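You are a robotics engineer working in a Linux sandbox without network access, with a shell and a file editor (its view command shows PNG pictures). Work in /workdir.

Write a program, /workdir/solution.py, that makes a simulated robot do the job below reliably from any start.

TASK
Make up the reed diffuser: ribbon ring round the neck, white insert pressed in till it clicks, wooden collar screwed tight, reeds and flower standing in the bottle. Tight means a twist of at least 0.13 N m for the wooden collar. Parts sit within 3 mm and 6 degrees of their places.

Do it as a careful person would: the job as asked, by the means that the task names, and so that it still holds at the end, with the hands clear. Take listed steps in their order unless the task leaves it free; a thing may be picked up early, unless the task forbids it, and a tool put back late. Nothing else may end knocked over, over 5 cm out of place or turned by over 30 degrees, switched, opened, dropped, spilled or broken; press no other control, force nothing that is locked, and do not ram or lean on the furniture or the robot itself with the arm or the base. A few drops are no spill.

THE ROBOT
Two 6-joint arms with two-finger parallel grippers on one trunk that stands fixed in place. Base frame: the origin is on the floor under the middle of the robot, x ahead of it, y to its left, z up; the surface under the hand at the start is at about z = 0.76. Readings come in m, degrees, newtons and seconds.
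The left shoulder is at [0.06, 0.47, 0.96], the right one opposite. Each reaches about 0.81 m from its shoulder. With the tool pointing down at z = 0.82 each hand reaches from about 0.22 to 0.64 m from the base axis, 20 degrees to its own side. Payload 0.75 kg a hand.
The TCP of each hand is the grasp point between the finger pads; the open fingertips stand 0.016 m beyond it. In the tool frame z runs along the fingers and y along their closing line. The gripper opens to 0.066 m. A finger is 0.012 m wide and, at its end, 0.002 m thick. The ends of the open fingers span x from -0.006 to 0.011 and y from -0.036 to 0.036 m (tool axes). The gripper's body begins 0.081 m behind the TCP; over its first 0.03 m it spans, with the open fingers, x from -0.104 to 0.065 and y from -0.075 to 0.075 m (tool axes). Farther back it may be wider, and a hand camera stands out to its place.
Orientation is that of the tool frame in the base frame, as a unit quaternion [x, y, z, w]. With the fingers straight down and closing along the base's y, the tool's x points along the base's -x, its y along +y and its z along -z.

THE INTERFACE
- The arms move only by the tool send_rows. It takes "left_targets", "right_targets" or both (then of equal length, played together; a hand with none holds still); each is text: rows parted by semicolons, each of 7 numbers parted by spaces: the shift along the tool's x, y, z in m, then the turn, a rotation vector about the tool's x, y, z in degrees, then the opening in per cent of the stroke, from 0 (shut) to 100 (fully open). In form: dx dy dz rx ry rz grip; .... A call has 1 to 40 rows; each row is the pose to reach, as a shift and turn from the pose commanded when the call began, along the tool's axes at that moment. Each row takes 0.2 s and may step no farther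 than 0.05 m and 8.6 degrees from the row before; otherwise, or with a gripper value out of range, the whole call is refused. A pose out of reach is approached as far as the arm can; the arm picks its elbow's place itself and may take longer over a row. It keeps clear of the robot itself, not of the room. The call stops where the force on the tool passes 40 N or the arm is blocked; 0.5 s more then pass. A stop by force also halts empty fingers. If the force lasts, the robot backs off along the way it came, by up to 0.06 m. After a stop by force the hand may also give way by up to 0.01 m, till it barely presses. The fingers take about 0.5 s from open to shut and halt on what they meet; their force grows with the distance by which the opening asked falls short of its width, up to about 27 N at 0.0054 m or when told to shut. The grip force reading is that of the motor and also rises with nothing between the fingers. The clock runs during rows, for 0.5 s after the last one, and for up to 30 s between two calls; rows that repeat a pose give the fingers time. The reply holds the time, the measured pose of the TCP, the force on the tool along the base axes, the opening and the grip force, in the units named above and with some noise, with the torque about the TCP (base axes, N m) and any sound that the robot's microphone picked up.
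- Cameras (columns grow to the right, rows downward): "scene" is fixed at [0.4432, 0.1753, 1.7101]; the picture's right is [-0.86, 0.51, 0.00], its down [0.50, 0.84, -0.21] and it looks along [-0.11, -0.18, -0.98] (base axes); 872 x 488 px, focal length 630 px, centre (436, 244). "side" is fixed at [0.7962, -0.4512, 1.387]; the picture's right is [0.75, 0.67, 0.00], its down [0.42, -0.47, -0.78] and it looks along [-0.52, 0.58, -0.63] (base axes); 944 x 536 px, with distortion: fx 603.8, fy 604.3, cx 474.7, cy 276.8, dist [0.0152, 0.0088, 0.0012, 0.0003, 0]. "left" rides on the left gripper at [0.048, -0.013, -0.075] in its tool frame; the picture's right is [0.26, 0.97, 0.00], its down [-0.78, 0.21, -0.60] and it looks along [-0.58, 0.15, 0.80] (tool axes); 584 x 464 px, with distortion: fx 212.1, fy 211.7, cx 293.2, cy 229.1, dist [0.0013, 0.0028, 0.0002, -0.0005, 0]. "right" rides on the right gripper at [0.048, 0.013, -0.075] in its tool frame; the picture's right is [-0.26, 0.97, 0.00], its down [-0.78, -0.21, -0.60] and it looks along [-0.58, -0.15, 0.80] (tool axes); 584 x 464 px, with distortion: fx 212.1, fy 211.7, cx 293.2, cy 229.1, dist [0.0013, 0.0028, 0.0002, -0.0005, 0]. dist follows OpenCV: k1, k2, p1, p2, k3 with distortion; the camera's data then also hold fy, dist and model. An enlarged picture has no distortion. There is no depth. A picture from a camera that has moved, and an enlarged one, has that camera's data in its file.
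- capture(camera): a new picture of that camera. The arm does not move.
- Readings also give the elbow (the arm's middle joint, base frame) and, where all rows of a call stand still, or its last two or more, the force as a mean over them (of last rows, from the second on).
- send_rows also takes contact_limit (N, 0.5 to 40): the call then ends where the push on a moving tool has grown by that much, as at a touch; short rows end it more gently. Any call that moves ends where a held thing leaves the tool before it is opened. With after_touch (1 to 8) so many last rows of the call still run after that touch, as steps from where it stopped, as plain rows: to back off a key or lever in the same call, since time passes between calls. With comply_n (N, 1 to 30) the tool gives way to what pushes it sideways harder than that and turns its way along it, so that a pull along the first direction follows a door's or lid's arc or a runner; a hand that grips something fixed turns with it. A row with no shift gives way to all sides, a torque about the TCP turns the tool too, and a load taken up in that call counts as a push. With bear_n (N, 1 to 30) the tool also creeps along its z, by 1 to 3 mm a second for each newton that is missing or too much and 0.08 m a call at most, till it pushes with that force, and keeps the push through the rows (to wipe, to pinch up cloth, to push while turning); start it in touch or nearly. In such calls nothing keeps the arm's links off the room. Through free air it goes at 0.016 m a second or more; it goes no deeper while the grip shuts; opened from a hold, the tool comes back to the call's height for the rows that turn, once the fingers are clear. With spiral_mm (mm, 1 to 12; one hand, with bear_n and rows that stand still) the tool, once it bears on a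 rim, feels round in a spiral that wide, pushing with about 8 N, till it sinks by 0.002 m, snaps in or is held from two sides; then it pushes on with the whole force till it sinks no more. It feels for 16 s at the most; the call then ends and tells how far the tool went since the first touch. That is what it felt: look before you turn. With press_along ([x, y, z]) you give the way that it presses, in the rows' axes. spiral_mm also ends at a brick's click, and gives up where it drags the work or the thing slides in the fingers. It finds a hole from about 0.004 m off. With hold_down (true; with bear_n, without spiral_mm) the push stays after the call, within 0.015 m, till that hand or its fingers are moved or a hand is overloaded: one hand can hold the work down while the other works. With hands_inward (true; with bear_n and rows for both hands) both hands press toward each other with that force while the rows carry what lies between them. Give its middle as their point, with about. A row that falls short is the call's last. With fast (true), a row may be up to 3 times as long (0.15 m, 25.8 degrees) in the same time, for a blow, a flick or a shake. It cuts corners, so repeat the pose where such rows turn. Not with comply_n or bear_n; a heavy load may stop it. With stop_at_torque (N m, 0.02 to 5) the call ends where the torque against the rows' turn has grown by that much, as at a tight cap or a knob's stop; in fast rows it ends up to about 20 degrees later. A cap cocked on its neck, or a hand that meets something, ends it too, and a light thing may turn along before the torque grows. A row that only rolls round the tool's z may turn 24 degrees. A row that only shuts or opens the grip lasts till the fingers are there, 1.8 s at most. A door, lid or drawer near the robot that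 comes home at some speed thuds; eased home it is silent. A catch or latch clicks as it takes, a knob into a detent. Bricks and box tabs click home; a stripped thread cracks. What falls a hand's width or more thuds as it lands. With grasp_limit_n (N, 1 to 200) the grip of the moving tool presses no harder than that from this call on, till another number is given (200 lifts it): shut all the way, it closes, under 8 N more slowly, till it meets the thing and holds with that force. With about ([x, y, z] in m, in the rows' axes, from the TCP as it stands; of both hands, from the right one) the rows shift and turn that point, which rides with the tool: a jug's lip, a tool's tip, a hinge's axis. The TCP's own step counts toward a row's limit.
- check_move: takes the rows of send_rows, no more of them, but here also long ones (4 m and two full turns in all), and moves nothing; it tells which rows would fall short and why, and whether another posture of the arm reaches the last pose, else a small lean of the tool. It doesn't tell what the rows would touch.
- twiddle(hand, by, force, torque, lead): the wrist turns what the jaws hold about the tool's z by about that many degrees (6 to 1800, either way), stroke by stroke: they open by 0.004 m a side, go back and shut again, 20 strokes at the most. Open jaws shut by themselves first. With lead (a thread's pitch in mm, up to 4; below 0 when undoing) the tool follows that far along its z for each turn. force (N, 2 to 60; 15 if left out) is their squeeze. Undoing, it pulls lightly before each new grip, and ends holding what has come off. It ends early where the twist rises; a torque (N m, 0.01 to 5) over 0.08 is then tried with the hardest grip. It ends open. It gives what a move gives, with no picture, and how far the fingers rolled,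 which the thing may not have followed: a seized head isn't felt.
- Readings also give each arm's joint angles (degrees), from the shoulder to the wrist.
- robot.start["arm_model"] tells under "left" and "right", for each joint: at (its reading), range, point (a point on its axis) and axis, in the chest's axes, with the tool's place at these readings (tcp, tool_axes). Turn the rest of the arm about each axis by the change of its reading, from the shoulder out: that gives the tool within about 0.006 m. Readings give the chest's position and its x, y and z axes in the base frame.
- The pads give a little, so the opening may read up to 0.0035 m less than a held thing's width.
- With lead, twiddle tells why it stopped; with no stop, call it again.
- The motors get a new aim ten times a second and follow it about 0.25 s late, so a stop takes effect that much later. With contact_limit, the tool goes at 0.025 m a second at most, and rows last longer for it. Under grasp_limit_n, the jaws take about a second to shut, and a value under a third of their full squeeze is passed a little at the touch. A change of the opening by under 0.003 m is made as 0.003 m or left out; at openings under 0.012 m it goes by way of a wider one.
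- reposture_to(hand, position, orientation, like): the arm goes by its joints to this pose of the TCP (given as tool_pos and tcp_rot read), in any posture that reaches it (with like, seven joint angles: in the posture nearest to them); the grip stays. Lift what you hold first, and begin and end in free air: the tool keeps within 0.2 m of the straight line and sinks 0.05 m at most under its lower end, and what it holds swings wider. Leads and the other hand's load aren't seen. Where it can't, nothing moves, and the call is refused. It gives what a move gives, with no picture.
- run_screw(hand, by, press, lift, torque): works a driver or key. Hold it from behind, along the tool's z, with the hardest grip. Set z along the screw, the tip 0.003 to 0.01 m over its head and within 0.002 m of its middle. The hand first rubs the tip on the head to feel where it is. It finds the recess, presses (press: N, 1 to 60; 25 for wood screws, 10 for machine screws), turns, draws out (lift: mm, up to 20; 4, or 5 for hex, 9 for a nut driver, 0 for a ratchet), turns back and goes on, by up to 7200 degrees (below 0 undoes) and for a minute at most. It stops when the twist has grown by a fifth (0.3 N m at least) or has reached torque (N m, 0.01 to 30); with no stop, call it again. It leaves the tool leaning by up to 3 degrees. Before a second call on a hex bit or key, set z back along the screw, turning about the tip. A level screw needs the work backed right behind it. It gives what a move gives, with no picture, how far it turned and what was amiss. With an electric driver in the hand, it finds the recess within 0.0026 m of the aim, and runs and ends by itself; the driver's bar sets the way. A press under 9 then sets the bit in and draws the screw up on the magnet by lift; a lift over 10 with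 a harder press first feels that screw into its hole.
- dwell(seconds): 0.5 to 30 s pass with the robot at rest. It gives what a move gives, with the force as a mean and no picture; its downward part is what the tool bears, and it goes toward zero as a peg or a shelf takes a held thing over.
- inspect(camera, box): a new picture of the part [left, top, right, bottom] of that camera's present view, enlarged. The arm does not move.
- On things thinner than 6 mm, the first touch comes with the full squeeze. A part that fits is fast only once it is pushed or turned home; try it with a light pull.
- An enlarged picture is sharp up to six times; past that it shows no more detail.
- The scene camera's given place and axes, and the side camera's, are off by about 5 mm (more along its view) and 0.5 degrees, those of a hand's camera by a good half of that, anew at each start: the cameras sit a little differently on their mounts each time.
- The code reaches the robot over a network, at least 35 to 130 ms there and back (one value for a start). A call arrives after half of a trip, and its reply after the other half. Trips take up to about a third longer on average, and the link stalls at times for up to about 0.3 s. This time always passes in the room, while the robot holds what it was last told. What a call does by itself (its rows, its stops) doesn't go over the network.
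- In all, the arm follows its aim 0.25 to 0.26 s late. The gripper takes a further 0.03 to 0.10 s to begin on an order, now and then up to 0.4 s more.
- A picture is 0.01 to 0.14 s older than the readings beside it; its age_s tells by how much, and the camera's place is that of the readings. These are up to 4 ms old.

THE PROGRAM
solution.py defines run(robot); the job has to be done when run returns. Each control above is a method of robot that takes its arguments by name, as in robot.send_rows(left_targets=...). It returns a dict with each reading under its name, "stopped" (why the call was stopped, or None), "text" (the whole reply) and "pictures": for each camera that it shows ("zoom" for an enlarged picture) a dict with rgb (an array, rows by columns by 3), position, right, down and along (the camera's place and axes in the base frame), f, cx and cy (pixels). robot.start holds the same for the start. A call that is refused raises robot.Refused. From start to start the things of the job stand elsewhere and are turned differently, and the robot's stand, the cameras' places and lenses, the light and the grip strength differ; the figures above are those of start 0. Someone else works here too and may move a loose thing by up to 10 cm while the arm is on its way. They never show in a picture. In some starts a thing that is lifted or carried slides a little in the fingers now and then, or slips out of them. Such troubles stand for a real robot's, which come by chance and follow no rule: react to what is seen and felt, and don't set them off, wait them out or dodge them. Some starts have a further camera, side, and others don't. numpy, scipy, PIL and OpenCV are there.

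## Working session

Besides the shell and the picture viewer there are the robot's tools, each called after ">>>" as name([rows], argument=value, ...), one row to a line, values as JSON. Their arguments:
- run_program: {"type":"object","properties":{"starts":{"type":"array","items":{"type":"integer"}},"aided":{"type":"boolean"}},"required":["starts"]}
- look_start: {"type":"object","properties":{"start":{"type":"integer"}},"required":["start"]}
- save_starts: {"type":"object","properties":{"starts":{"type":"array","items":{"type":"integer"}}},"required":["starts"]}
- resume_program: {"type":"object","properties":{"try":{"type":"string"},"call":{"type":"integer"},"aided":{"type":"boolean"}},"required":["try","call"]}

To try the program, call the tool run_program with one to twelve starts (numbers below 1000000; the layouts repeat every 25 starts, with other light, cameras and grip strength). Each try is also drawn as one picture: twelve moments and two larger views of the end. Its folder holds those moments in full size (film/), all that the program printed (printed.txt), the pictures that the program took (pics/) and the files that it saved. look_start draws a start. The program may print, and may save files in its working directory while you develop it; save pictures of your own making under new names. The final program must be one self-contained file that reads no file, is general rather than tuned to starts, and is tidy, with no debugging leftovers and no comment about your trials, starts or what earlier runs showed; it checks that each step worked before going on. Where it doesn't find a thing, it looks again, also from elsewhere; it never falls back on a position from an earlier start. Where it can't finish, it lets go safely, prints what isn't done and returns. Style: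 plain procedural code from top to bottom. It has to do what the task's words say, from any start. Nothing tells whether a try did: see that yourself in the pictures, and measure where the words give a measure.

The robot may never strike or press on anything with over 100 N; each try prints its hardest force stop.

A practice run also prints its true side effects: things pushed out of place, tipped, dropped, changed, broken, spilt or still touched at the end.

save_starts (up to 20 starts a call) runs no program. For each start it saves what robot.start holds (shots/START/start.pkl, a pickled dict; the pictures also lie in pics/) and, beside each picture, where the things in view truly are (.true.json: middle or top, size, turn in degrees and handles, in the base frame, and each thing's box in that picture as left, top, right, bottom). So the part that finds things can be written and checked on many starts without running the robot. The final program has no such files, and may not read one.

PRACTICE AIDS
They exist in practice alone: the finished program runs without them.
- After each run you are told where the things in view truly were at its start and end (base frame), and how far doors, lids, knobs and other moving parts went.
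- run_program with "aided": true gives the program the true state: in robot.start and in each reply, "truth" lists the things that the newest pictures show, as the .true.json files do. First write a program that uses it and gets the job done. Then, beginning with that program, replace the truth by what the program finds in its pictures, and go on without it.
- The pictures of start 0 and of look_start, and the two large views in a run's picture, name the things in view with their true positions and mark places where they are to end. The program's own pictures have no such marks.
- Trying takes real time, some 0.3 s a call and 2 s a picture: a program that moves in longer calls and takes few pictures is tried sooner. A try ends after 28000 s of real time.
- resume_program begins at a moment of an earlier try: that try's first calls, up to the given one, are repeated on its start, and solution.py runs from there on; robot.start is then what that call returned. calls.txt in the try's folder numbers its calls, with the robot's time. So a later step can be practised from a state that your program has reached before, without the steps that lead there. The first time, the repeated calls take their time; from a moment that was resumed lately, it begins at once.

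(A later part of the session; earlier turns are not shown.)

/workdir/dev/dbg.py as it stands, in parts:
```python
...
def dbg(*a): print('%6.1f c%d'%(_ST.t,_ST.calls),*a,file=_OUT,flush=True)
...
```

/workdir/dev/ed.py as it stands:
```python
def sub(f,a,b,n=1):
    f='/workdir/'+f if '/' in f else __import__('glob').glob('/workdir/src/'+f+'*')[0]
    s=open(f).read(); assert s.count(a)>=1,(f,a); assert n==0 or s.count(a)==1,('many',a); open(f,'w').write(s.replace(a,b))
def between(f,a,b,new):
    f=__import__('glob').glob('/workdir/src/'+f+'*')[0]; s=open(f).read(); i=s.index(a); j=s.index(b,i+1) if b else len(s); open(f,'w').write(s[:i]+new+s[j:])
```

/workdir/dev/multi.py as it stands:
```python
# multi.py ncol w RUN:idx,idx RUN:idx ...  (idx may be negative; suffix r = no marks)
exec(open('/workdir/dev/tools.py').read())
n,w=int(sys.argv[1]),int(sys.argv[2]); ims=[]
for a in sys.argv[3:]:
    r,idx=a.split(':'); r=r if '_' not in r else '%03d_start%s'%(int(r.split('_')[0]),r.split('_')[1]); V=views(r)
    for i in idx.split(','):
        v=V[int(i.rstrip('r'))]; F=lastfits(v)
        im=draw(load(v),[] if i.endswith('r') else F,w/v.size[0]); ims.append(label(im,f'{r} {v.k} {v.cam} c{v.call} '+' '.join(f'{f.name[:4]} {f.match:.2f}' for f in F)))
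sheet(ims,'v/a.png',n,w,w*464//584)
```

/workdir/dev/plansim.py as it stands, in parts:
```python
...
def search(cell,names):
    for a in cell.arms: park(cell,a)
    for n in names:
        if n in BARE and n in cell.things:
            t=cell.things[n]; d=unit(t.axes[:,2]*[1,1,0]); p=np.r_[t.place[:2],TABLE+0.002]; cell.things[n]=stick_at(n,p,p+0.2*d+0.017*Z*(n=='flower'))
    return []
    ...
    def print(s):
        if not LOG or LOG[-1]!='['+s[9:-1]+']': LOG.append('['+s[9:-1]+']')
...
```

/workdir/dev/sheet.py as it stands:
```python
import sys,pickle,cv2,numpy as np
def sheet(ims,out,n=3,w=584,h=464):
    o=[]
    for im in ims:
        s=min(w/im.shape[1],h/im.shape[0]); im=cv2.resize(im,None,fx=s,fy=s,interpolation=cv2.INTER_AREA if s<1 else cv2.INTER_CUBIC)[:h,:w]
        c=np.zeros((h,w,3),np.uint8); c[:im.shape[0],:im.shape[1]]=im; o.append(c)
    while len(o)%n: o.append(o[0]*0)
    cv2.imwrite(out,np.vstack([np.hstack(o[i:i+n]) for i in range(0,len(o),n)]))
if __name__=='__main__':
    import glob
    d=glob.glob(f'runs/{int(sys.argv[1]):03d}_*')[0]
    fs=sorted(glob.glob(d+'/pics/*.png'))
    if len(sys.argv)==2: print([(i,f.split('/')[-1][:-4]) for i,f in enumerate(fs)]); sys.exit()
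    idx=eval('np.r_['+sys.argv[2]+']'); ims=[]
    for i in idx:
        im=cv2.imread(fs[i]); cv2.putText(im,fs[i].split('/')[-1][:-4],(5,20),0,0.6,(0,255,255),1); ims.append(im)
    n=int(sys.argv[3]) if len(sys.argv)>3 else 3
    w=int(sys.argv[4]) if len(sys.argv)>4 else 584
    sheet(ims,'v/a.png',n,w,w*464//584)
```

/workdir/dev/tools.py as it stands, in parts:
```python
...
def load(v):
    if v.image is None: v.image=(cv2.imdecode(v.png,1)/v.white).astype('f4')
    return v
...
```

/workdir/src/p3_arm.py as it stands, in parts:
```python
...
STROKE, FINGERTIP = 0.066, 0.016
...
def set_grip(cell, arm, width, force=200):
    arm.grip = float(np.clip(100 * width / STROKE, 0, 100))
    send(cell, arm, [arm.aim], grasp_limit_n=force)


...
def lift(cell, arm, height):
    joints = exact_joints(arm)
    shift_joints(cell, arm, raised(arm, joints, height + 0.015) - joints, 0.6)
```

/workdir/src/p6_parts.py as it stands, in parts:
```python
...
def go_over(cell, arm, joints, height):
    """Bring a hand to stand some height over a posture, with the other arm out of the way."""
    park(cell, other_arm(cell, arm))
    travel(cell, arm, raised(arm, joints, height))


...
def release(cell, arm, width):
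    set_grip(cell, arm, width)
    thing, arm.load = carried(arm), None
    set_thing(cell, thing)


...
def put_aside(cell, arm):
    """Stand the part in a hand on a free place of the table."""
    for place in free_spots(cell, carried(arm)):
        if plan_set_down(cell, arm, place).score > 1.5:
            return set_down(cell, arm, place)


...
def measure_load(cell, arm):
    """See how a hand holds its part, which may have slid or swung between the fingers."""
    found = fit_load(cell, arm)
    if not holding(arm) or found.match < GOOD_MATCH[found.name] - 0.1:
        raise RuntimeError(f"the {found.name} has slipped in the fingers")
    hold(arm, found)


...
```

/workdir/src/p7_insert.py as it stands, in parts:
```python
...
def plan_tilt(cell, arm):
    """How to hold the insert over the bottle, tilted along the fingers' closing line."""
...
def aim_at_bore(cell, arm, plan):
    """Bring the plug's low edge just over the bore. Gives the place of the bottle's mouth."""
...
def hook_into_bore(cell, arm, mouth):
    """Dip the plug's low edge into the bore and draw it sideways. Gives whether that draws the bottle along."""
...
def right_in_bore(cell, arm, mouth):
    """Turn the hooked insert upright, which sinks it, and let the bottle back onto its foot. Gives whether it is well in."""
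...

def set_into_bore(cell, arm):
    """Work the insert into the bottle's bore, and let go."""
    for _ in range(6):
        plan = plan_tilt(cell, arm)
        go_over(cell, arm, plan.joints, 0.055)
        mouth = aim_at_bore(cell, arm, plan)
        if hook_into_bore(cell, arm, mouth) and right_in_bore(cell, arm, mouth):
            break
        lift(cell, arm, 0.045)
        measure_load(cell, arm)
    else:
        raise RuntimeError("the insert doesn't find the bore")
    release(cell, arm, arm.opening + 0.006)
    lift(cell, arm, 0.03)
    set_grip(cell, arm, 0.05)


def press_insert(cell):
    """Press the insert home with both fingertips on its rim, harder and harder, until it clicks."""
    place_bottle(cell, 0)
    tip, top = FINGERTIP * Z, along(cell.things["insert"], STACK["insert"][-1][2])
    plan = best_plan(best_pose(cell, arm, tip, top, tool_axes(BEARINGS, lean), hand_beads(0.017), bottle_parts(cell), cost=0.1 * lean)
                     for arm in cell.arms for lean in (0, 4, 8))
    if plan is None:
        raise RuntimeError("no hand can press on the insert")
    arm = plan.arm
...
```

```bash
cd /workdir && cat > v/t19.py <<'E'
import glob,re
for d in sorted(glob.glob('/workdir/runs/07[2-7]_*')):
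    try: L=open(d+'/out.txt').read().split('\n')
    except: continue
    out=[]
    for i,l in enumerate(L):
        m=re.search(r'(dip|swept|turned|back) \[([^\]]*)\] ([\d.]+)(.*)',l)
        if m:
            v=m.group(2).split()
            if m.group(1)=='dip': out.append('\n    d%s'%v[2])
            elif m.group(1)=='swept': out.append('s%s'%v[2])
            elif m.group(1)=='turned': out.append('t%s'%v[2])
            else: out.append('B %s,%s %s %s'%(v[0],v[2],m.group(3),m.group(4).replace(' ','')))
        m=re.search(r'follows (.*)',l)
        if m: out.append('f'+'/'.join(m.group(1).split()[-2:]))
        m=re.search(r'on neck insert (.*)',l)
        if m and out and not out[-1].startswith('N'): out.append('N '+re.sub(' +',' ',m.group(1))+' '+re.sub(r'.*(true|TRUE)','',L[i+1])[-60:])
    print(d[-11:],' '.join(out))
E
python v/t19.py | cut -c1-200
```

```text
072_start19 
    d-2.6 s1.1 f-0.0/6.8 
    d-3.8 s-0.4 f8.4/8.0 t-0.7 B 12.8,-0.6 1.5 (8,0.884)(1,0.819) 
    d-3.5 s-3.4 f8.6/7.9 t-7. B 11.9,-8.2 2.6 (5,0.877)(0,0.819) N 0.93 [-1.3 0.4 1.6] [-0.2 -0.1]  insert [0.458  0.058  0.8685] yaw -63.0 tilt 0
072_start25 
    d-2.3 s-3.4 f7.9/7.5 t-10.1 B 10.7,-10. 2.6 (1,0.876)(0,0.819) N 0.9 [-0.5 -0.7 0.5] [-1.2 3.2]  insert [0.439  0.082  0.8685] yaw -23.0 tilt 0
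072_start26 
    d-1.7 s-2.1 f7.0/6.7 t-6.3 B 12.1,-6.4 2.5 (3,0.878)(1,0.819) N 0.82 [-0.1 -2.6 1.5] [0.4 0. ]  insert [ 0.371  -0.045   0.8685] yaw 44.0 tilt 0
072_start29 
    d-2.8 s3. f0.2/5.8 
    d0.4 
    d-4.3 s3. f-0.3/5.0 
    d-1.9 s-1.9 f10.8/10.6 t-7.1 B 11.4,-7. 2.2 (3,0.878)(0,0.819) 
    d-4.3 s-4.1 f10.7/9.8 t-6.2 B 12.4,-6.3 2.4 (9,0.878)(0,0.819) N 0.88 [-1.3 -0.1 0.7] [-1.2 3. ]  insert [0.491  0.088  0.8685] yaw -131.0 tilt 0
072_start32 
    d-2.7 s-2.7 f7.2/6.8 t-6.7 B 11.2,-7. 2.8 (5,0.878)(0,0.819) N 0.9 [ 0.4 -1.1 1.5] [-0.6 -1.4]  insert [ 0.44   -0.082   0.8685] yaw 101.0 tilt 0
072_start33 
072_start38 
    d-2.9 s-2.7 f3.9/4.9 t-8.2 B 12.8,-8. 2.3 (4,0.877)(1,0.819) N 0.85 [ 0.5 -0.3 1.4] [-0.9 -2.6]  insert [0.358  0.052  0.8685] yaw 137.0 tilt 0
072_start39 
    d-2.4 s-0.6 f-0.3/8.2 
    d-3.5 s-7.1 f8.5/6.7 t-9.8 B 13.1,-9.7 1.9 (2,0.876)(1,0.819) N 0.88 [-0.1 -0.6 1. ] [-1.7 1.7]  insert [ 0.416  -0.019   0.8685] yaw 113.0 tilt 0
072_start41 
    d-2.1 s-2.2 f5.2/4.7 t-7.7 B 12.4,-7.6 2.9 (4,0.877)(1,0.819) N 0.84 [0.3 0.3 2. ] [0.1 0.1]  insert [0.33   0.121  0.8685] yaw -3.0 tilt 0
072_start43 
    d-1.9 s-3.9 f10.8/9.7 t-5.2 B 12.,-4.2 2.3 (6,0.881)(1,0.819) N 0.93 [-0. -1.2 2.5] [-0.5 -2.5]  insert [ 0.481  -0.077   0.8685] yaw 117.0 tilt 0
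073_start43 
074_start33 
075_start33 
076_start27 
    d-2.3 s-2.6 f9.0/8.5 t-7.2 B 11.4,-7.5 2.9 (4,0.878)(1,0.819) N 0.92 [-0.6 0.3 1.7] [0.4 3.1]  insert [0.442  0.081  0.8685] yaw -30.0 tilt 0
076_start28 
    d-1.8 s-3.1 f5.8/5.0 t-4.7 B 11.5,-4.9 2.3 (5,0.879)(0,0.819) N 0.91 [-0.4 -0.4 2.7] [0.1 1.7]  insert [0.407  0.048  0.8685] yaw -165.0 tilt 0
076_start30 
    d-1.8 s-4. f12.1/11.3 t-7.5 B 12.7,-7.9 2.5 (3,0.877)(1,0.819) N 0.93 [ 1.1 -1. 1. ] [-0.5 2.9]  insert [0.392  0.065  0.8685] yaw 54.0 tilt 0
076_start31 
    d-1.9 s-1.9 f6.8/6.8 t-5.6 B 12.8,-5.6 2.7 (3,0.878)(0,0.819) N 0.89 [-0.3 -0.4 4.6] [-1.5 1.6]  insert [0.381  0.116  0.8685] yaw -151.0 tilt 0
076_start34 
    d-2. s-3.6 f8.9/8.2 t-9. B 12.7,-8.9 2.8 (1,0.875)(1,0.819) N 0.87 [ 0.5 -0.6 1.7] [-1.8 1.4]  insert [0.324  0.018  0.8685] yaw 77.0 tilt 0
076_start35 
    d6. 
    d6.3 
    d-2.3 s-1. f5.1/5.3 t-9.6 B 11.,-10. 3.5 (3,0.875)(1,0.819) N 0.95 [ 0.4 -1.6 3.2] [-0.6 -1.9]  insert [ 0.442  -0.036   0.8685] yaw -144.0 tilt 0
076_start36 
    d-2.6 s-2.7 f5.4/5.6 t-8.5 B 11.7,-8.5 2.9 (4,0.877)(1,0.819) N 0.93 [ 0.8 -0.7 2.3] [-0.9 2.5]  insert [0.48   0.062  0.8685] yaw -8.0 tilt 0
076_start37 
    d-2.1 s-1.7 f7.0/6.7 t-8.6 B 11.1,-8.5 2.4 (3,0.875)(1,0.819) N 0.86 [-0.2 -1.3 0.1] [-1.1 2.4]  insert [0.358  0.033  0.8685] yaw -74.0 tilt 0
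076_start40 
    d-1.5 s-1.3 f5.0/4.9 t-5.7 B 12.6,-5.6 3.3 (4,0.878)(2,0.82) N 0.81 [-1.7 1.2 10.1] [9.7 7.8]  insert [0.36   0.109  0.8745] yaw 125.0 tilt 12 
    d2.5 
    d1.9 
    d-1.9 s-1.9 f6.5/6.1 t-3.7 B 10.6,-4.1 2.3 (4,0.881)(0,0.819) 
    d-2.5 s-2.2 f7.9/7.1 t-4.2 B 12.2,-3.8 3.1 (4,0.881)(1,0.819) 
    d-2.2 s-2.1 f8.8/8.3 t-3.8 B 12.3,-3.3 2.9 (5,0.881)(1,0.819) 
    d-1.9 s-2.1 f7.8/6.8 t-3.3 B 13.2,-3.2 3.0 (3,0.881)(1,0.82) 
    d3. 
    d-1.6 s-3.6 f5.9/5.8 t-6.3 B 12.1,-6.3 2.3 (3,0.877)(1,0.819) N 0.9 [0.9 0.2 4.4] [0.4 0.1]  insert [0.357  0.107  0.8685] yaw -131.0 tilt 0
076_start42 
    d-1.2 s0. f9.2/7.6 t-2.8 B 12.3,-4.3 3.2 (22,0.883)(0,0.819) 
    d-2.4 s-3.5 f-0.1/4.3
077_start42 
    d-2.2 s-2.7 f6.3/5.9 t-4. B 10.8,-4. 2.3 (3,0.879)(1,0.819) 
    d-1.5 s-1.5 f6.6/6.7 t-3.9 B 12.5,-3.5 2.3 (4,0.88)(1,0.82) 
    d-2.2 s-3.5 f8.1/7.8 t-3.7 B 12.8,-3.6 2.4 (3,0.88)(2,0.82) 
    d-2.1 s-3.1 f7.5/7.2 t-3.8 B 11.7,-4.1 2.9 (3,0.88)(1,0.819) 
    d-1.8 s-2.2 f8.6/8.4 t-3.3 B 13.1,-3.3 2.9 (4,0.88)(2,0.82) 
    d-2.3 s-4.4 f8.2/7.5 t-3.1 B 13.4,-3.4 2.6 (4,0.881)(2,0.82) 
    d-1.8 s-2.1 f8.1/7.9 t-2.3 B 11.6,-2.4 2.2 (2,0.881)(1,0.819) 
    d-1.9 s-1.8 f9.3/9.3 t-3.2 B 10.,-2.8 2.2 (2,0.881)(0,0.819) 
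    d-2.2 s-2.2 f6.9/6.9 t-3.3 B 13.5,-3.1 2.7 (3,0.881)(2,0.82) 
    d-1.9 s-2.6 f7.0/6.8 t-2.8 B 10.,-2.8 2.8 (3,0.881)(0,0.819) 
    d-2.1 s-2. f7.6/7.4 t-2.6 B 13.2,-3. 3.0 (3,0.881)(2,0.82) 
    d-2. s-2.4 f5.3/5.3 t-3.6 B 12.2,-3.9 2.2 (3,0.881)(1,0.819) 
    d-2.6 s-4. f8.0/6.8 t-6.3 B 11.5,-6.6 3.4 (4,0.878)(1,0.819) N 0.89 [ 0.4 -0.5 3.6] [1.6 0.5]  insert [0.264  0.047  0.8685] yaw -160.0 tilt 0
077_start44 
    d9.6 
    d-1.9 s-1.6 f8.0/6.6 t-1.9 B 8.1,-2. 2.6 (2,0.884)(0,0.819) 
    d-2. s-1.8 f-0.1/5.5 
    d-3.2 s-5.9 f7.2/5.4 t-7.9 B 10.9,-9.4 3.5 (3,0.877)(1,0.819) N 0.93 [-1.5 0.4 1.7] [0.3 0.5]  insert [0.461  0.059  0.8685] yaw 112.0 tilt 0
077_start50 
    d-2.6 s-4. f5.9/6.4 t-7.3 B 12.,-7.7 2.2 (6,0.878)(1,0.819) N 0.92 [ 0.4 -0.6 1.7] [0.8 0.3]  insert [0.439  0.083  0.8685] yaw -37.0 tilt 0
077_start51 
    d-2.6 s-4.2 f9.1/7.9 t-8.2 B 13.2,-8.4 2.8 (2,0.876)(2,0.82) N 0.84 [ 0.6 -0.2 1.5] [ 0.4 -0.1]  insert [ 0.371  -0.044   0.8685] yaw 38.0 tilt 0
077_start54 
    d-2.3 s-3.1 f7.1/6.8 t-6.9 B 10.9,-7.5 2.1 (4,0.877)(0,0.819) N 0.9 [ 1.6 -3.5 1.3] [-0.5 2.7]  insert [0.488  0.086  0.8685] yaw -116.0 tilt 0
077_start57 
    d-2.1 s-1.7 f6.4/6.4 t-5.9 B 12.4,-5.8 2.2 (4,0.879)(1,0.819) N 0.91 [ 0.3 -2. 2.7] [-0.4 0.6]  insert [ 0.44   -0.08    0.8685] yaw 110.0 tilt 0
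077_start58 
    d-2.1 s-1.3 f9.8/7.9 t-5.1 B 11.2,-5.9 2.7 (19,0.881)(1,0.819) 
    d-2.2 s-3.6 f6.9/6.6 t-7.3 B 11.4,-7.2 3.1 (4,0.877)(0,0.819) N 0.94 [-0.2 -1.4 4.9] [-10.1 5.2]  insert [0.281  0.02   0.8745] yaw -170.0 tilt 12 
    d-2.1 s-1.7 f5.7/5.6 t-4. B 12.4,-4.3 3.3 (3,0.881)(1,0.819) 
    d-2. s-2.1 f6.5/6.0 t-2.7 B 12.9,-3. 2.5 (3,0.881)(1,0.82) 
    d-2.4 s-2.3 f6.2/6.2 t-4.3 B 12.5,-5. 2.7 (3,0.88)(1,0.819) N 0.94 [ 0.4 -1.1 1.9] [-1.1 1.8]  insert [0.28   0.019  0.8685] yaw 162.0 tilt 0
077_start63 
    d0.3 
    d-2.4 s-3.5 f5.7/6.2 t-7.7 B 12.8,-6.3 2.8 (5,0.879)(1,0.819) N 0.82 [ 0.3 -1.6 0.8] [-0.7 -2.5]  insert [0.358  0.053  0.8685] yaw 134.0 tilt 0
077_start64 
    d-2.8 s-2.4 f-0.4/9.8 
    d-2.7 s-3. f8.1/7.3 t-7.1 B 12.1,-5.8 2.1 (4,0.879)(1,0.819) N 0.89 [-0.2 0. 2.4] [-1.9 1.7]  insert [ 0.419  -0.022   0.8685] yaw 98.0 tilt 0
077_start66 
```

```bash
cd /workdir && grep -nE "back \[" -A14 runs/077_start58/out.txt | sed -n 16,40p | cut -c1-200; cat dev/at.py; ls runs/077_start58 runs/077_start58/pics | head -40; grep -nE "back \[" -B12 -A5 runs/077_start42/out.txt | sed -n 1,20p | cut -c1-200
```

```text
--
189: 274.1 c214    back [11.4 -0.3 -7.2] 3.1 (4, 0.877) (0, 0.819)
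190- 274.1 c215    swung insert 0.77 [-2.2 -2.5  2.8] [-1.   7.1]
191- 274.1 c215    CMP insert [ 4.1 -0.7  2.8] 7.2 4
192- 280.2 c220    seen bottle [0.2 1.9] 0.66
193- 280.2 c221    on neck insert 0.94 [-0.2 -1.4  4.9] [-10.1   5.2]
194- 280.2 c221    TRUE insert [0.281  0.02   0.8745] yaw -170.0 tilt 12
195- 280.2 c221 TROUBLE the insert doesn't sit right on the bottle
196- 280.2 c222    TRUE ring [0.2805 0.019  0.8515] yaw -171.0 tilt 0
197- 280.2 c222    TRUE insert [0.281  0.02   0.8745] yaw -170.0 tilt 12
198- 280.2 c222    TRUE collar [0.425 0.057 0.76 ] yaw -139.0 tilt 0
199- 280.2 c222    TRUE bottle [0.281 0.019 0.76 ] yaw -66.0 tilt 0
200- 280.2 c222    TRUE flower [0.298, -0.178, 0.772] yaw -135.0 tilt 85
201- 280.2 c222    TRUE reeds [([0.297, -0.051, 0.859], 1), ([0.298, -0.127, 0.859], 1), ([0.349, -0.051, 0.859], 1)]
202- 280.2 c222 MARK t1
203- 284.4 c225    travel right 1 3 [ -8. -29. 108.   1.  83.  -9.] [0.036 0.221]
--
286: 438.4 c345    back [12.4  0.8 -4.3] 3.3 (3, 0.881) (1, 0.819)
287- 438.4 c346    swung insert 0.84 [ 0.5 -0.7 -0.8] [-2.6 -1.5]
288- 438.4 c346    CMP insert [ 7.7  1.1 -0.6] 3.0 3
289- 440.2 c348    swung insert 0.8 [ 1.2 -0.9  0.1] [-4.2  3.4]
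290- 440.2 c348    CMP insert [ 8.1  1.6 -0.4] 5.4 5
291- 440.2 c348    travel left 0 2 [ 54.  29.  72.  22.  79. -15.] [0.048 0.046]
292- 442.0 c350    seen bottle [-1.4  0.2] 0.79
293- 442.0 c351    bottle 0.76
# at.py ncol w RUN:call,call ... -> v/a.png (views by call number)
import sys,subprocess,pickle
out=[]
for a in sys.argv[3:]:
    r,cs=a.split(':'); n='%03d_start%s'%(int(r.split('_')[0]),r.split('_')[1]); V=pickle.load(open(f'/workdir/runs/{n}/views.pkl','rb'))
    out.append(r+':'+','.join(str(min(range(len(V)),key=lambda i:abs(V[i]['call']-int(c.rstrip('r')))))+'r'*c.endswith('r') for c in cs.split(',')))
subprocess.run(['python','/workdir/dev/multi.py']+sys.argv[1:3]+out)
runs/077_start58:
calls.txt
cell_s10_1112.pkl
cell_s1_50.pkl
cell_s2_50.pkl
cell_s3_99.pkl
cell_s4_452.pkl
cell_s5_475.pkl
cell_s6_475.pkl
cell_s7_517.pkl
cell_s8_701.pkl
cell_s9_1030.pkl
cell_t1_222.pkl
cell_t2_546.pkl
cell_t3_844.pkl
cell_t4_859.pkl
film
film.png
out.txt
pics
printed.txt
solution.py
views.pkl

runs/077_start58/pics:
000_left.json
000_left.png
000_right.json
000_right.png
000_scene.json
000_scene.png
000_side.json
000_side.png
008_scene.json
008_scene.png
009_scene.json
009_scene.png
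010_zoom.json
010_zoom.png
011_zoom.json
140- 200.3 c144    creep 0.5
141- 201.2 c145    creep 0.4
142- 202.2 c146    creep 0.4
143- 203.1 c147    creep 0.3
144- 204.1 c149    dip [ 7.  -0.4 -2.2] 15.7 (15, 0.884) (0, 0.819)
145- 207.7 c152    swept [15.2  0.3 -2.7] 15.6 (15, 0.883) (3, 0.82)
146- 207.7 c153    follows [0.33 0.63] 6.3 5.9
147- 220.1 c162    turned [10.8  0.5 -4. ] 2.4 (3, 0.88) (1, 0.819)
148- 221.2 c163    creep 2.0
149- 222.1 c164    creep 2.0
150- 223.1 c165    creep 2.0
151- 224.1 c166    creep 2.0
152: 225.0 c168    back [10.8  0.5 -4. ] 2.3 (3, 0.879) (1, 0.819)
153- 225.0 c169    swung insert 0.9 [ 0.3 -0.1 -0.2] [-3.  -1.7]
154- 225.0 c169    CMP insert [-1.7 -0.5  2.9] 3.4 3
155- 226.7 c171    swung insert 0.9 [-0.9 -0.3 -0.1] [-4.8  3.8]
156- 226.7 c171    CMP insert [-1.6 -1.1  2.6] 6.1 7
157- 226.7 c171    travel left 0 2 [ 70.  15.  94. -17.  57.  15.] [0.053 0.046]
--
190- 260.9 c209    creep 1.1
```

```bash
cd /workdir && python dev/at.py 3 560 77_58:215,221 77_42:138,169,171 77_50:150 ; sed -n 175,192p runs/077_start58/out.txt | cut -c1-160
```

```text
 246.2 c186    line_up [ 0.5  0.5 -0. ] [ 0.1  0.3 -0.1]
 247.9 c189    aimed [6.1 0.1 2.4] 16.1 (14, 0.889) (0, 0.819)
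 249.0 c190    creep 1.1
 250.0 c191    creep 1.1
 251.0 c192    creep 1.0
 252.0 c193    creep 0.7
 252.9 c194    creep 0.7
 253.9 c195    creep 0.5
 254.9 c196    creep 0.6
 255.9 c197    creep 0.5
 256.9 c199    dip [ 5.7  0.1 -2.2] 16.3 (14, 0.884) (0, 0.819)
 260.6 c202    swept [16.3  1.2 -3.6] 16.4 (15, 0.883) (3, 0.82)
 260.6 c203    follows [0.36 0.78] 6.9 6.6
 273.0 c212    turned [11.4 -0.4 -7.3] 3.1 (4, 0.877) (0, 0.819)
 274.1 c214    back [11.4 -0.3 -7.2] 3.1 (4, 0.877) (0, 0.819)
 274.1 c215    swung insert 0.77 [-2.2 -2.5  2.8] [-1.   7.1]
 274.1 c215    CMP insert [ 4.1 -0.7  2.8] 7.2 4
 280.2 c220    seen bottle [0.2 1.9] 0.66
```

View /workdir/v/a.png

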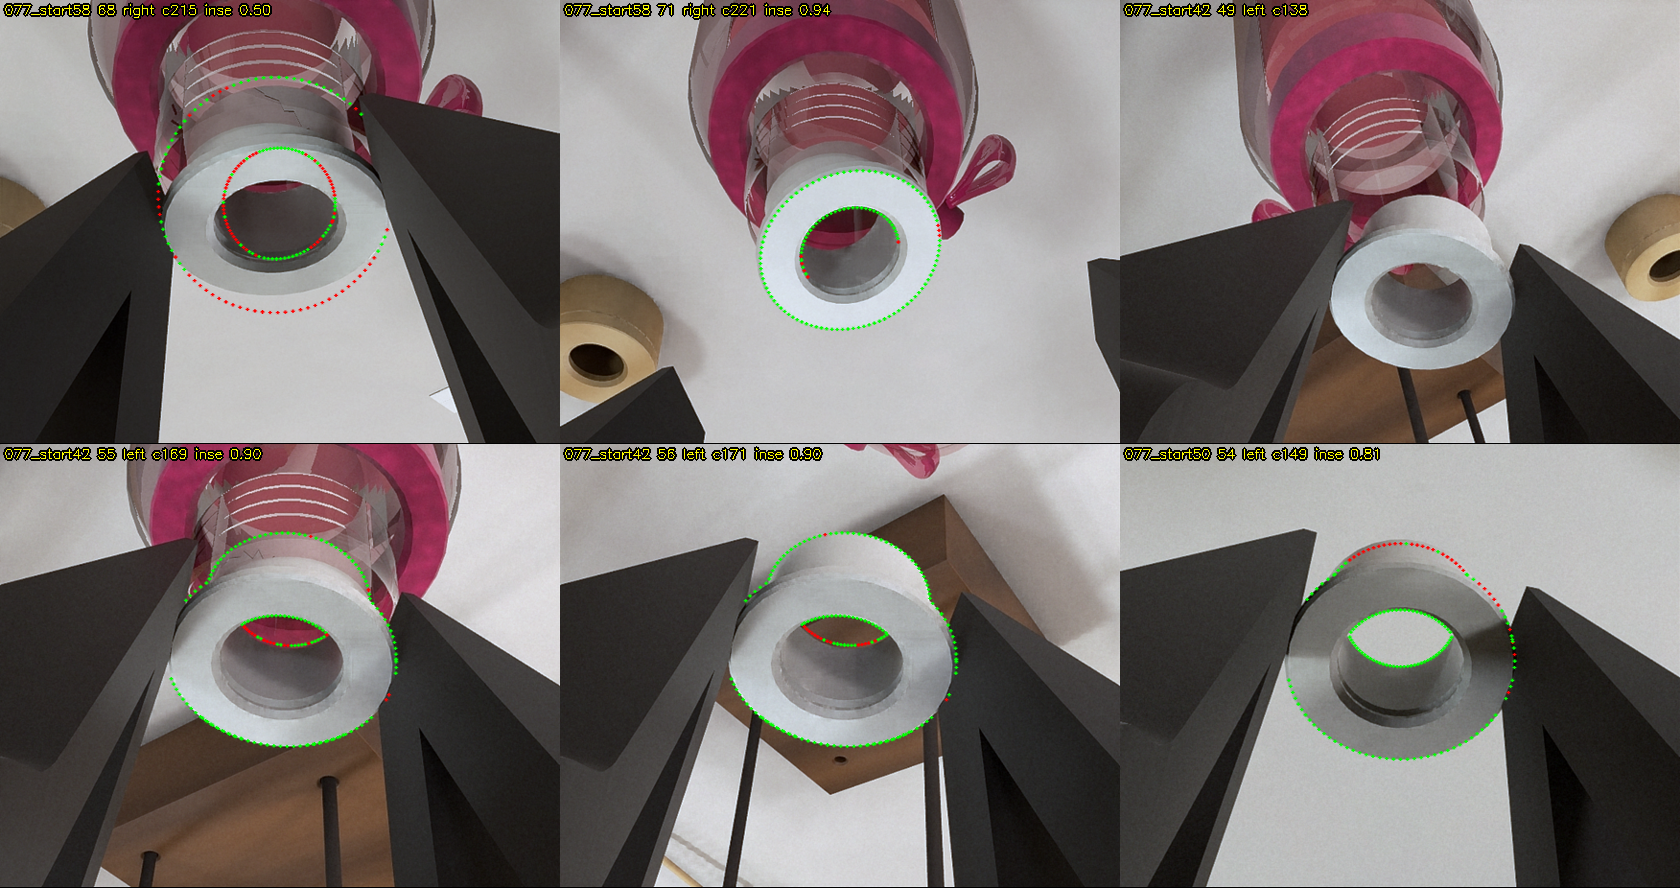

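```bash
cd /workdir && ls runs/077_start42/*.pkl runs/076_start40/*.pkl | tr '\n' ' '; cat > v/t20.py <<'E'
exec(open('/workdir/dev/tools.py').read())
import pickle
for f in sorted(glob.glob('/workdir/runs/07[67]_*/cell_t*.pkl')):
    c=pickle.load(open(f,'rb'))
    for a in c.arms:
        if a.load and a.load.name=='insert':
            tips=np.array([[x,s*0.013,FINGERTIP] for x in (-0.006,0.006,0.009) for s in (-1,1)])
            print(f[-32:],np.round(a.load.place*1000,1),np.round(a.load.axes[:,2],2),np.round(1000*(tips-a.load.place)@a.load.axes[:,2],1),a.opening)
E
python v/t20.py; for r in 077_start42 077_start58 077_start44 077_start50 076_start40; do echo $r; grep -E "take insert" -A12 runs/$r/out.txt | grep -E "take|at grasp|swung" | cut -c1-120; done; cat v/o1.txt | cut -c1-330
```

```text
runs/076_start40/cell_s10_1321.pkl runs/076_start40/cell_s1_50.pkl runs/076_start40/cell_s2_82.pkl runs/076_start40/cell_s3_130.pkl runs/076_start40/cell_s4_682.pkl runs/076_start40/cell_s5_702.pkl runs/076_start40/cell_s6_702.pkl runs/076_start40/cell_s7_759.pkl runs/076_start40/cell_s8_933.pkl runs/076_start40/cell_s9_1239.pkl runs/076_start40/cell_t1_70.pkl runs/076_start40/cell_t2_216.pkl runs/076_start40/cell_t3_552.pkl runs/076_start40/cell_t4_1045.pkl runs/076_start40/cell_t5_1059.pkl runs/076_start40/views.pkl runs/077_start42/cell_s10_1411.pkl runs/077_start42/cell_s1_50.pkl runs/077_start42/cell_s2_50.pkl runs/077_start42/cell_s3_99.pkl runs/077_start42/cell_s4_852.pkl runs/077_start42/cell_s5_878.pkl runs/077_start42/cell_s6_878.pkl runs/077_start42/cell_s7_927.pkl runs/077_start42/cell_s8_1082.pkl runs/077_start42/cell_s9_1330.pkl runs/077_start42/cell_t1_432.pkl runs/077_start42/cell_t2_760.pkl runs/077_start42/views.pkl runs/076_start40/cell_t3_552.pkl [-0.8  1.1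 17.9] [ 0.15 -0.04 -0.99] [1.7 0.6 3.5 2.4 4.  2.9] 0.0252
uns/076_start42/cell_t10_511.pkl [-0.1 -0.  26.3] [-0.16  0.   -0.99] [11.2 11.2  9.2  9.2  8.8  8.8] 0.0
runs/076_start42/cell_t1_117.pkl [-1.2 -0.  26.2] [-0.17  0.   -0.99] [10.8 10.9  8.8  8.8  8.3  8.3] 0.0043
runs/076_start42/cell_t2_142.pkl [-4.1 -0.1 23.6] [ 0.33  0.01 -0.94] [ 6.4  6.6 10.4 10.6 11.4 11.6] 0.0
runs/076_start42/cell_t3_167.pkl [-3.3 -0.1 25.2] [ 0.33  0.01 -0.95] [ 7.7  7.8 11.6 11.8 12.6 12.7] 0.0
runs/076_start42/cell_t4_194.pkl [-4.7 -0.3 25.1] [ 0.34  0.02 -0.94] [ 7.9  8.4 12.  12.5 13.  13.6] 0.0
runs/076_start42/cell_t5_218.pkl [-4.2 -0.  24.3] [ 0.33  0.   -0.94] [ 7.2  7.3 11.2 11.3 12.2 12.3] 0.0
runs/076_start42/cell_t6_244.pkl [-1.1 -0.  25.9] [ 0.32  0.   -0.95] [ 7.7  7.8 11.6 11.6 12.5 12.6] 0.0
runs/076_start42/cell_t7_269.pkl [ 2.   0.1 25.4] [-0.17 -0.   -0.98] [10.7 10.6  8.6  8.5  8.1  8. ] 0.0
runs/076_start42/cell_t8_296.pkl [-0.8  0.  23.4] [ 0. -0. -1.] [7.4 7.4 7.4 7.4 7.5 7.4] 0.0
runs/077_start42/cell_t1_432.pkl [ 1.9  1.2 20.7] [-0.2  -0.11 -0.97] [7.7 4.9 5.3 2.5 4.7 1.9] 0.024
runs/077_start42/cell_t2_760.pkl [ 1.6  1.3 20.8] [-0.17 -0.13 -0.98] [7.8 4.4 5.8 2.4 5.3 1.9] 0.0238
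077_start42
 154.1 c99 take insert left [  48.   53.   58.   11.   72. -104.] 10 1.55
 167.6 c111    at grasp [1.6098 0.2509 0.3654] -1.5
 170.2 c114    swung insert 0.86 [-1.   0.2  0.6] [-2.4  4.5]
 812.5 c782 take insert left [ 28.  36.  93.   0.  53. -46.] 0 1.98
 825.9 c795    at grasp [-0.749   0.6844 -0.036 ] -0.9
 828.9 c798    swung insert 0.83 [-0.2 -1.3  0.4] [-6.   3.9]
077_start58
 154.2 c99 take insert right [43. 43. 77. -2. 61. -3.] 0 2.0
 174.1 c113    at grasp [-1.4182 -0.1781  0.3731] -1.1
077_start44
 231.7 c159 take insert left [27. 67. 44. 57. 66. 80.] 50 0.56
 244.4 c169    at grasp [-0.2342  0.1488  0.24  ] 0.1
 247.4 c172    swung insert 0.87 [-0.1 -0.8 -0.4] [-3.3  3.2]
 265.8 c184 take insert left [54. 35. 94.  3. 51. -7.] 0 1.88
 279.3 c198    at grasp [0.2245 0.0974 0.7611] 0.0
 281.8 c201    swung insert 0.84 [ 0.2 -0.8 -1.5] [-5.1  6.7]
077_start50
 194.2 c133 take insert left [29. 44. 77.  3. 60. -1.] 0 1.99
 208.8 c146    at grasp [-0.9986  1.8042 -0.3641] -1.8
 211.9 c149    swung insert 0.81 [ 1.5 -0.4 -0.6] [-5.6  2.8]
076_start40
 187.5 c130 take insert left [33. 57. 50. -3. 63. 20.] 10 1.94
 204.6 c141    at grasp [-2.772  -0.3284  0.8588] -2.6
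 659.6 c571 take insert left [ 32.  24. 115.  -0.  41. -13.] 0 1.99
 668.7 c582    at grasp [-0.2402  0.9439  0.2178] -0.8
 671.8 c585    swung insert 0.84 [1.1 0.1 0.5] [-7.8  4.8]
120 15s (bottle>0.37,0.16) TriR20:1.3 TriL0:1.7 TinL0:2.0 P0:2.0 (collar>0.31,-0.02) TcoL0:2.0 S0.7 T0R:1.9 T2R:1.9 T1R:1.9 TflR:1.8
121 6s TriR0:1.9 (insert>0.43,-0.19) TinR0:2.0 P0:2.0 TcoL10:1.9 S0.6 T2R:1.9 T1L:1.8 T0R:1.9 (flower>0.36,0.17) TflL:1.8
122 7s (bottle>0.52,0.12) (ring>0.38,0.19) TriL0:1.8 TinR0:1.8 TinL0:1.8 P0:1.8 TcoL0:1.8 S0.5 T0L:1.8 T1L:1.8 T2L:1.8 TflL:1.8
123 9s (bottle>0.45,0.02) TboL10:1.9 (ring>0.56,-0.28) TriR20:1.8 TinL0:1.9 P0:1.9 TcoR30:1.7 TcoL10:1.7 S1.0 T0R:1.8 T1R:1.8 T2R:1.8 TflR:1.8
124 7s TriL0:1.9 TinL0:1.8 P0:1.9 (collar>0.41,-0.14) TcoR20:1.7 TcoL0:1.8 S0.7 (block>0.42,-0.11) T0R:1.9 T2R:1.9 T1R:1.9 TflL:1.8
125 5s (bottle>0.40,-0.03) (ring>0.48,-0.23) TriR0:2.0 TinR0:1.6 P0:2.0 TcoL10:1.9 S1.0 T0R:1.9 T1R:1.9 T2R:1.9 TflL:1.8
126 7s (bottle>0.34,0.11) TboL0:2.0 TriL0:2.0 TinL10:2.0 P0:2.0 TcoL10:1.8 S1.1 (block>0.45,-0.10) T0R:1.9 T1R:1.9 T2R:1.9 TflR:1.6
127 6s TriL0:2.0 TriR10:1.7 (bottle>0.46,-0.14) TinR0:1.7 P0:2.0 TcoL0:1.8 TcoR0:1.8 S0.7 T0R:1.9 T1R:1.9 T2R:1.9 (flower>0.57,-0.18) TflR:1.6
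128 8s (bottle>0.22,0.01) TboR0:2.0 (ring>0.37,0.11) TriL0:2.0 TinR0:2.0 P0:2.0 TcoL0:2.0 S1.0 T0L:1.9 T1L:1.9 T2R:1.9 TflR:1.7 TflR:1.8
```

```bash
cd /workdir && cat > v/e.py <<'E'
exec(open('/workdir/dev/ed.py').read())
between('p7','def set_into_bore','def press_insert','''def free_plug(arm):
    """How far the plug stands out beyond the fingertips."""
    tips = np.array([[x, y, FINGERTIP] for x in (-0.001, 0.009) for y in (-0.013, 0.013)])
    return np.min((tips - arm.load.place) @ arm.load.axes[:, 2])


def set_into_bore(cell, arm):
    """Work the insert into the bottle's bore, and let go. If it lies badly in the fingers it is put down, to be taken anew."""
    for attempt in range(6):
        plan = plan_tilt(cell, arm)
        go_over(cell, arm, plan.joints, 0.055)
        mouth = aim_at_bore(cell, arm, plan)
        if hook_into_bore(cell, arm, mouth) and right_in_bore(cell, arm, mouth):
            break
        lift(cell, arm, 0.045)
        measure_load(cell, arm)
        dbg("   free plug", round(1000 * free_plug(arm), 1))  #DBG
        if attempt == 5 or free_plug(arm) < 0.0035 + 0.0005 * attempt:
            put_aside(cell, arm)
            raise RuntimeError("the insert doesn't go into the bore")
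    release(cell, arm, arm.opening + 0.006)
    set_grip(cell, arm, 0.05)
    lift(cell, arm, 0.03)


''')
E
python v/e.py; grep -nE "TROUBLE" -B14 runs/077_start58/out.txt | sed -n 17,31p | cut -c1-170; grep -nE "TROUBLE" -B5 runs/077_start64/out.txt | cut -c1-170; grep -nE "TROUBLE|MARK|TRUE bottle" runs/077_start54/out.txt | cut -c1-170
```

```text
431- 618.0 c526    advance [-1.2  1.5 -6.6] [ 0.5  0.8 -0.1]
432- 619.0 c527    advance [-0.4  0.1 -2.2] [ 0.2  0.3 -0.1]
433- 620.0 c528    advance [0.  0.  0.5] [-0.1  0.3  0.2]
434- 621.0 c529    advance [ 0.6 -0.3  0. ] [ 0.1 -0.4  0.1]
435- 622.0 c530    advance [ 0.8 -1.1  0.9] [-0.2 -0.1  0.2]
436- 623.5 c531    hold 0.0428 [-0.5 -0.6  3.8] -0.6
437- 624.5 c532    travel right 1 3 [ 66.  36.  59.  -2.  81. -11.] [0.221 0.018]
438- 628.9 c534    CMP collar [ 7.1  1.9 -1.8] 3.4 5
439- 628.9 c534    line_up [13.1  8.9 -0. ] [ 0.5 -0.3 -0.1]
440- 631.1 c535    line_up [-2.4 -3.6 -0. ] [-0.5  0.6 -0.2]
441- 632.7 c536    line_up [-1.   0.4 -0. ] [-0.1 -0.1 -0.2]
442- 634.0 c537    line_up [-0.6  1.7 -0. ] [-0.   0.   0.1]
443- 635.2 c538    line_up [ 0.4  0.2 -0. ] [-0.4 -0.2  0.3]
444- 641.0 c544    borne 0.14 -1.26 5.9
445: 641.9 c545 TROUBLE the hand doesn't get down to the collar
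186- 282.5 c237    TRUE insert [ 0.419  -0.022   0.8685] yaw 98.0 tilt 0
187- 282.5 c237 MARK s4
188- 282.5 c237 STEP pressing the insert in
189- 284.1 c238    travel left 0 2 [ -8. -28. 108.   3.  81. -11.] [0.053 0.221]
190- 288.1 c239    travel right 0 2 [51. 51. 31. -1. 97.  4.] [0.221 0.046]
191: 291.9 c242 TROUBLE the bottle isn't where it was
--
257- 379.2 c317    CMP collar [ 8.   4.7 -1.2] 1.1 0
258- 379.2 c317    entered [-0.9 -0.5 -4.7] 4.6
259- 380.2 c319    swung collar 0.96 [0.2 0.  0.1] [1.5 0.6]
260- 380.2 c319    CMP collar [ 8.4  4.4 -1. ] 1.6 1
261- 380.2 c319    entered [-0.7 -0.6 -8.3] 8.1
262: 383.1 c323 TROUBLE the bottle isn't where it was
59:  94.1 c50 MARK s1
62:  94.1 c50 MARK s2
96: 144.9 c92 MARK s3
143: 215.3 c157 MARK s4
157: 239.0 c181 MARK s5
160: 239.0 c181 MARK s6
239: 337.8 c271 MARK s7
277: 504.6 c426    TRUE bottle [0.485 0.09  0.76 ] yaw -110.0 tilt 0
278: 504.6 c426 MARK s8
533: 848.7 c692 MARK s9
547: 881.1 c708 TROUBLE the bottle isn't where it was
551: 881.1 c709    TRUE bottle [0.502 0.071 0.76 ] yaw -92.0 tilt 0
554: 881.1 c709 MARK t1
567: 911.0 c721 TROUBLE the flower has slipped in the fingers
571: 911.0 c722    TRUE bottle [0.502 0.071 0.76 ] yaw -92.0 tilt 0
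574: 911.0 c722 MARK t2
656:1045.2 c820 MARK s10
```

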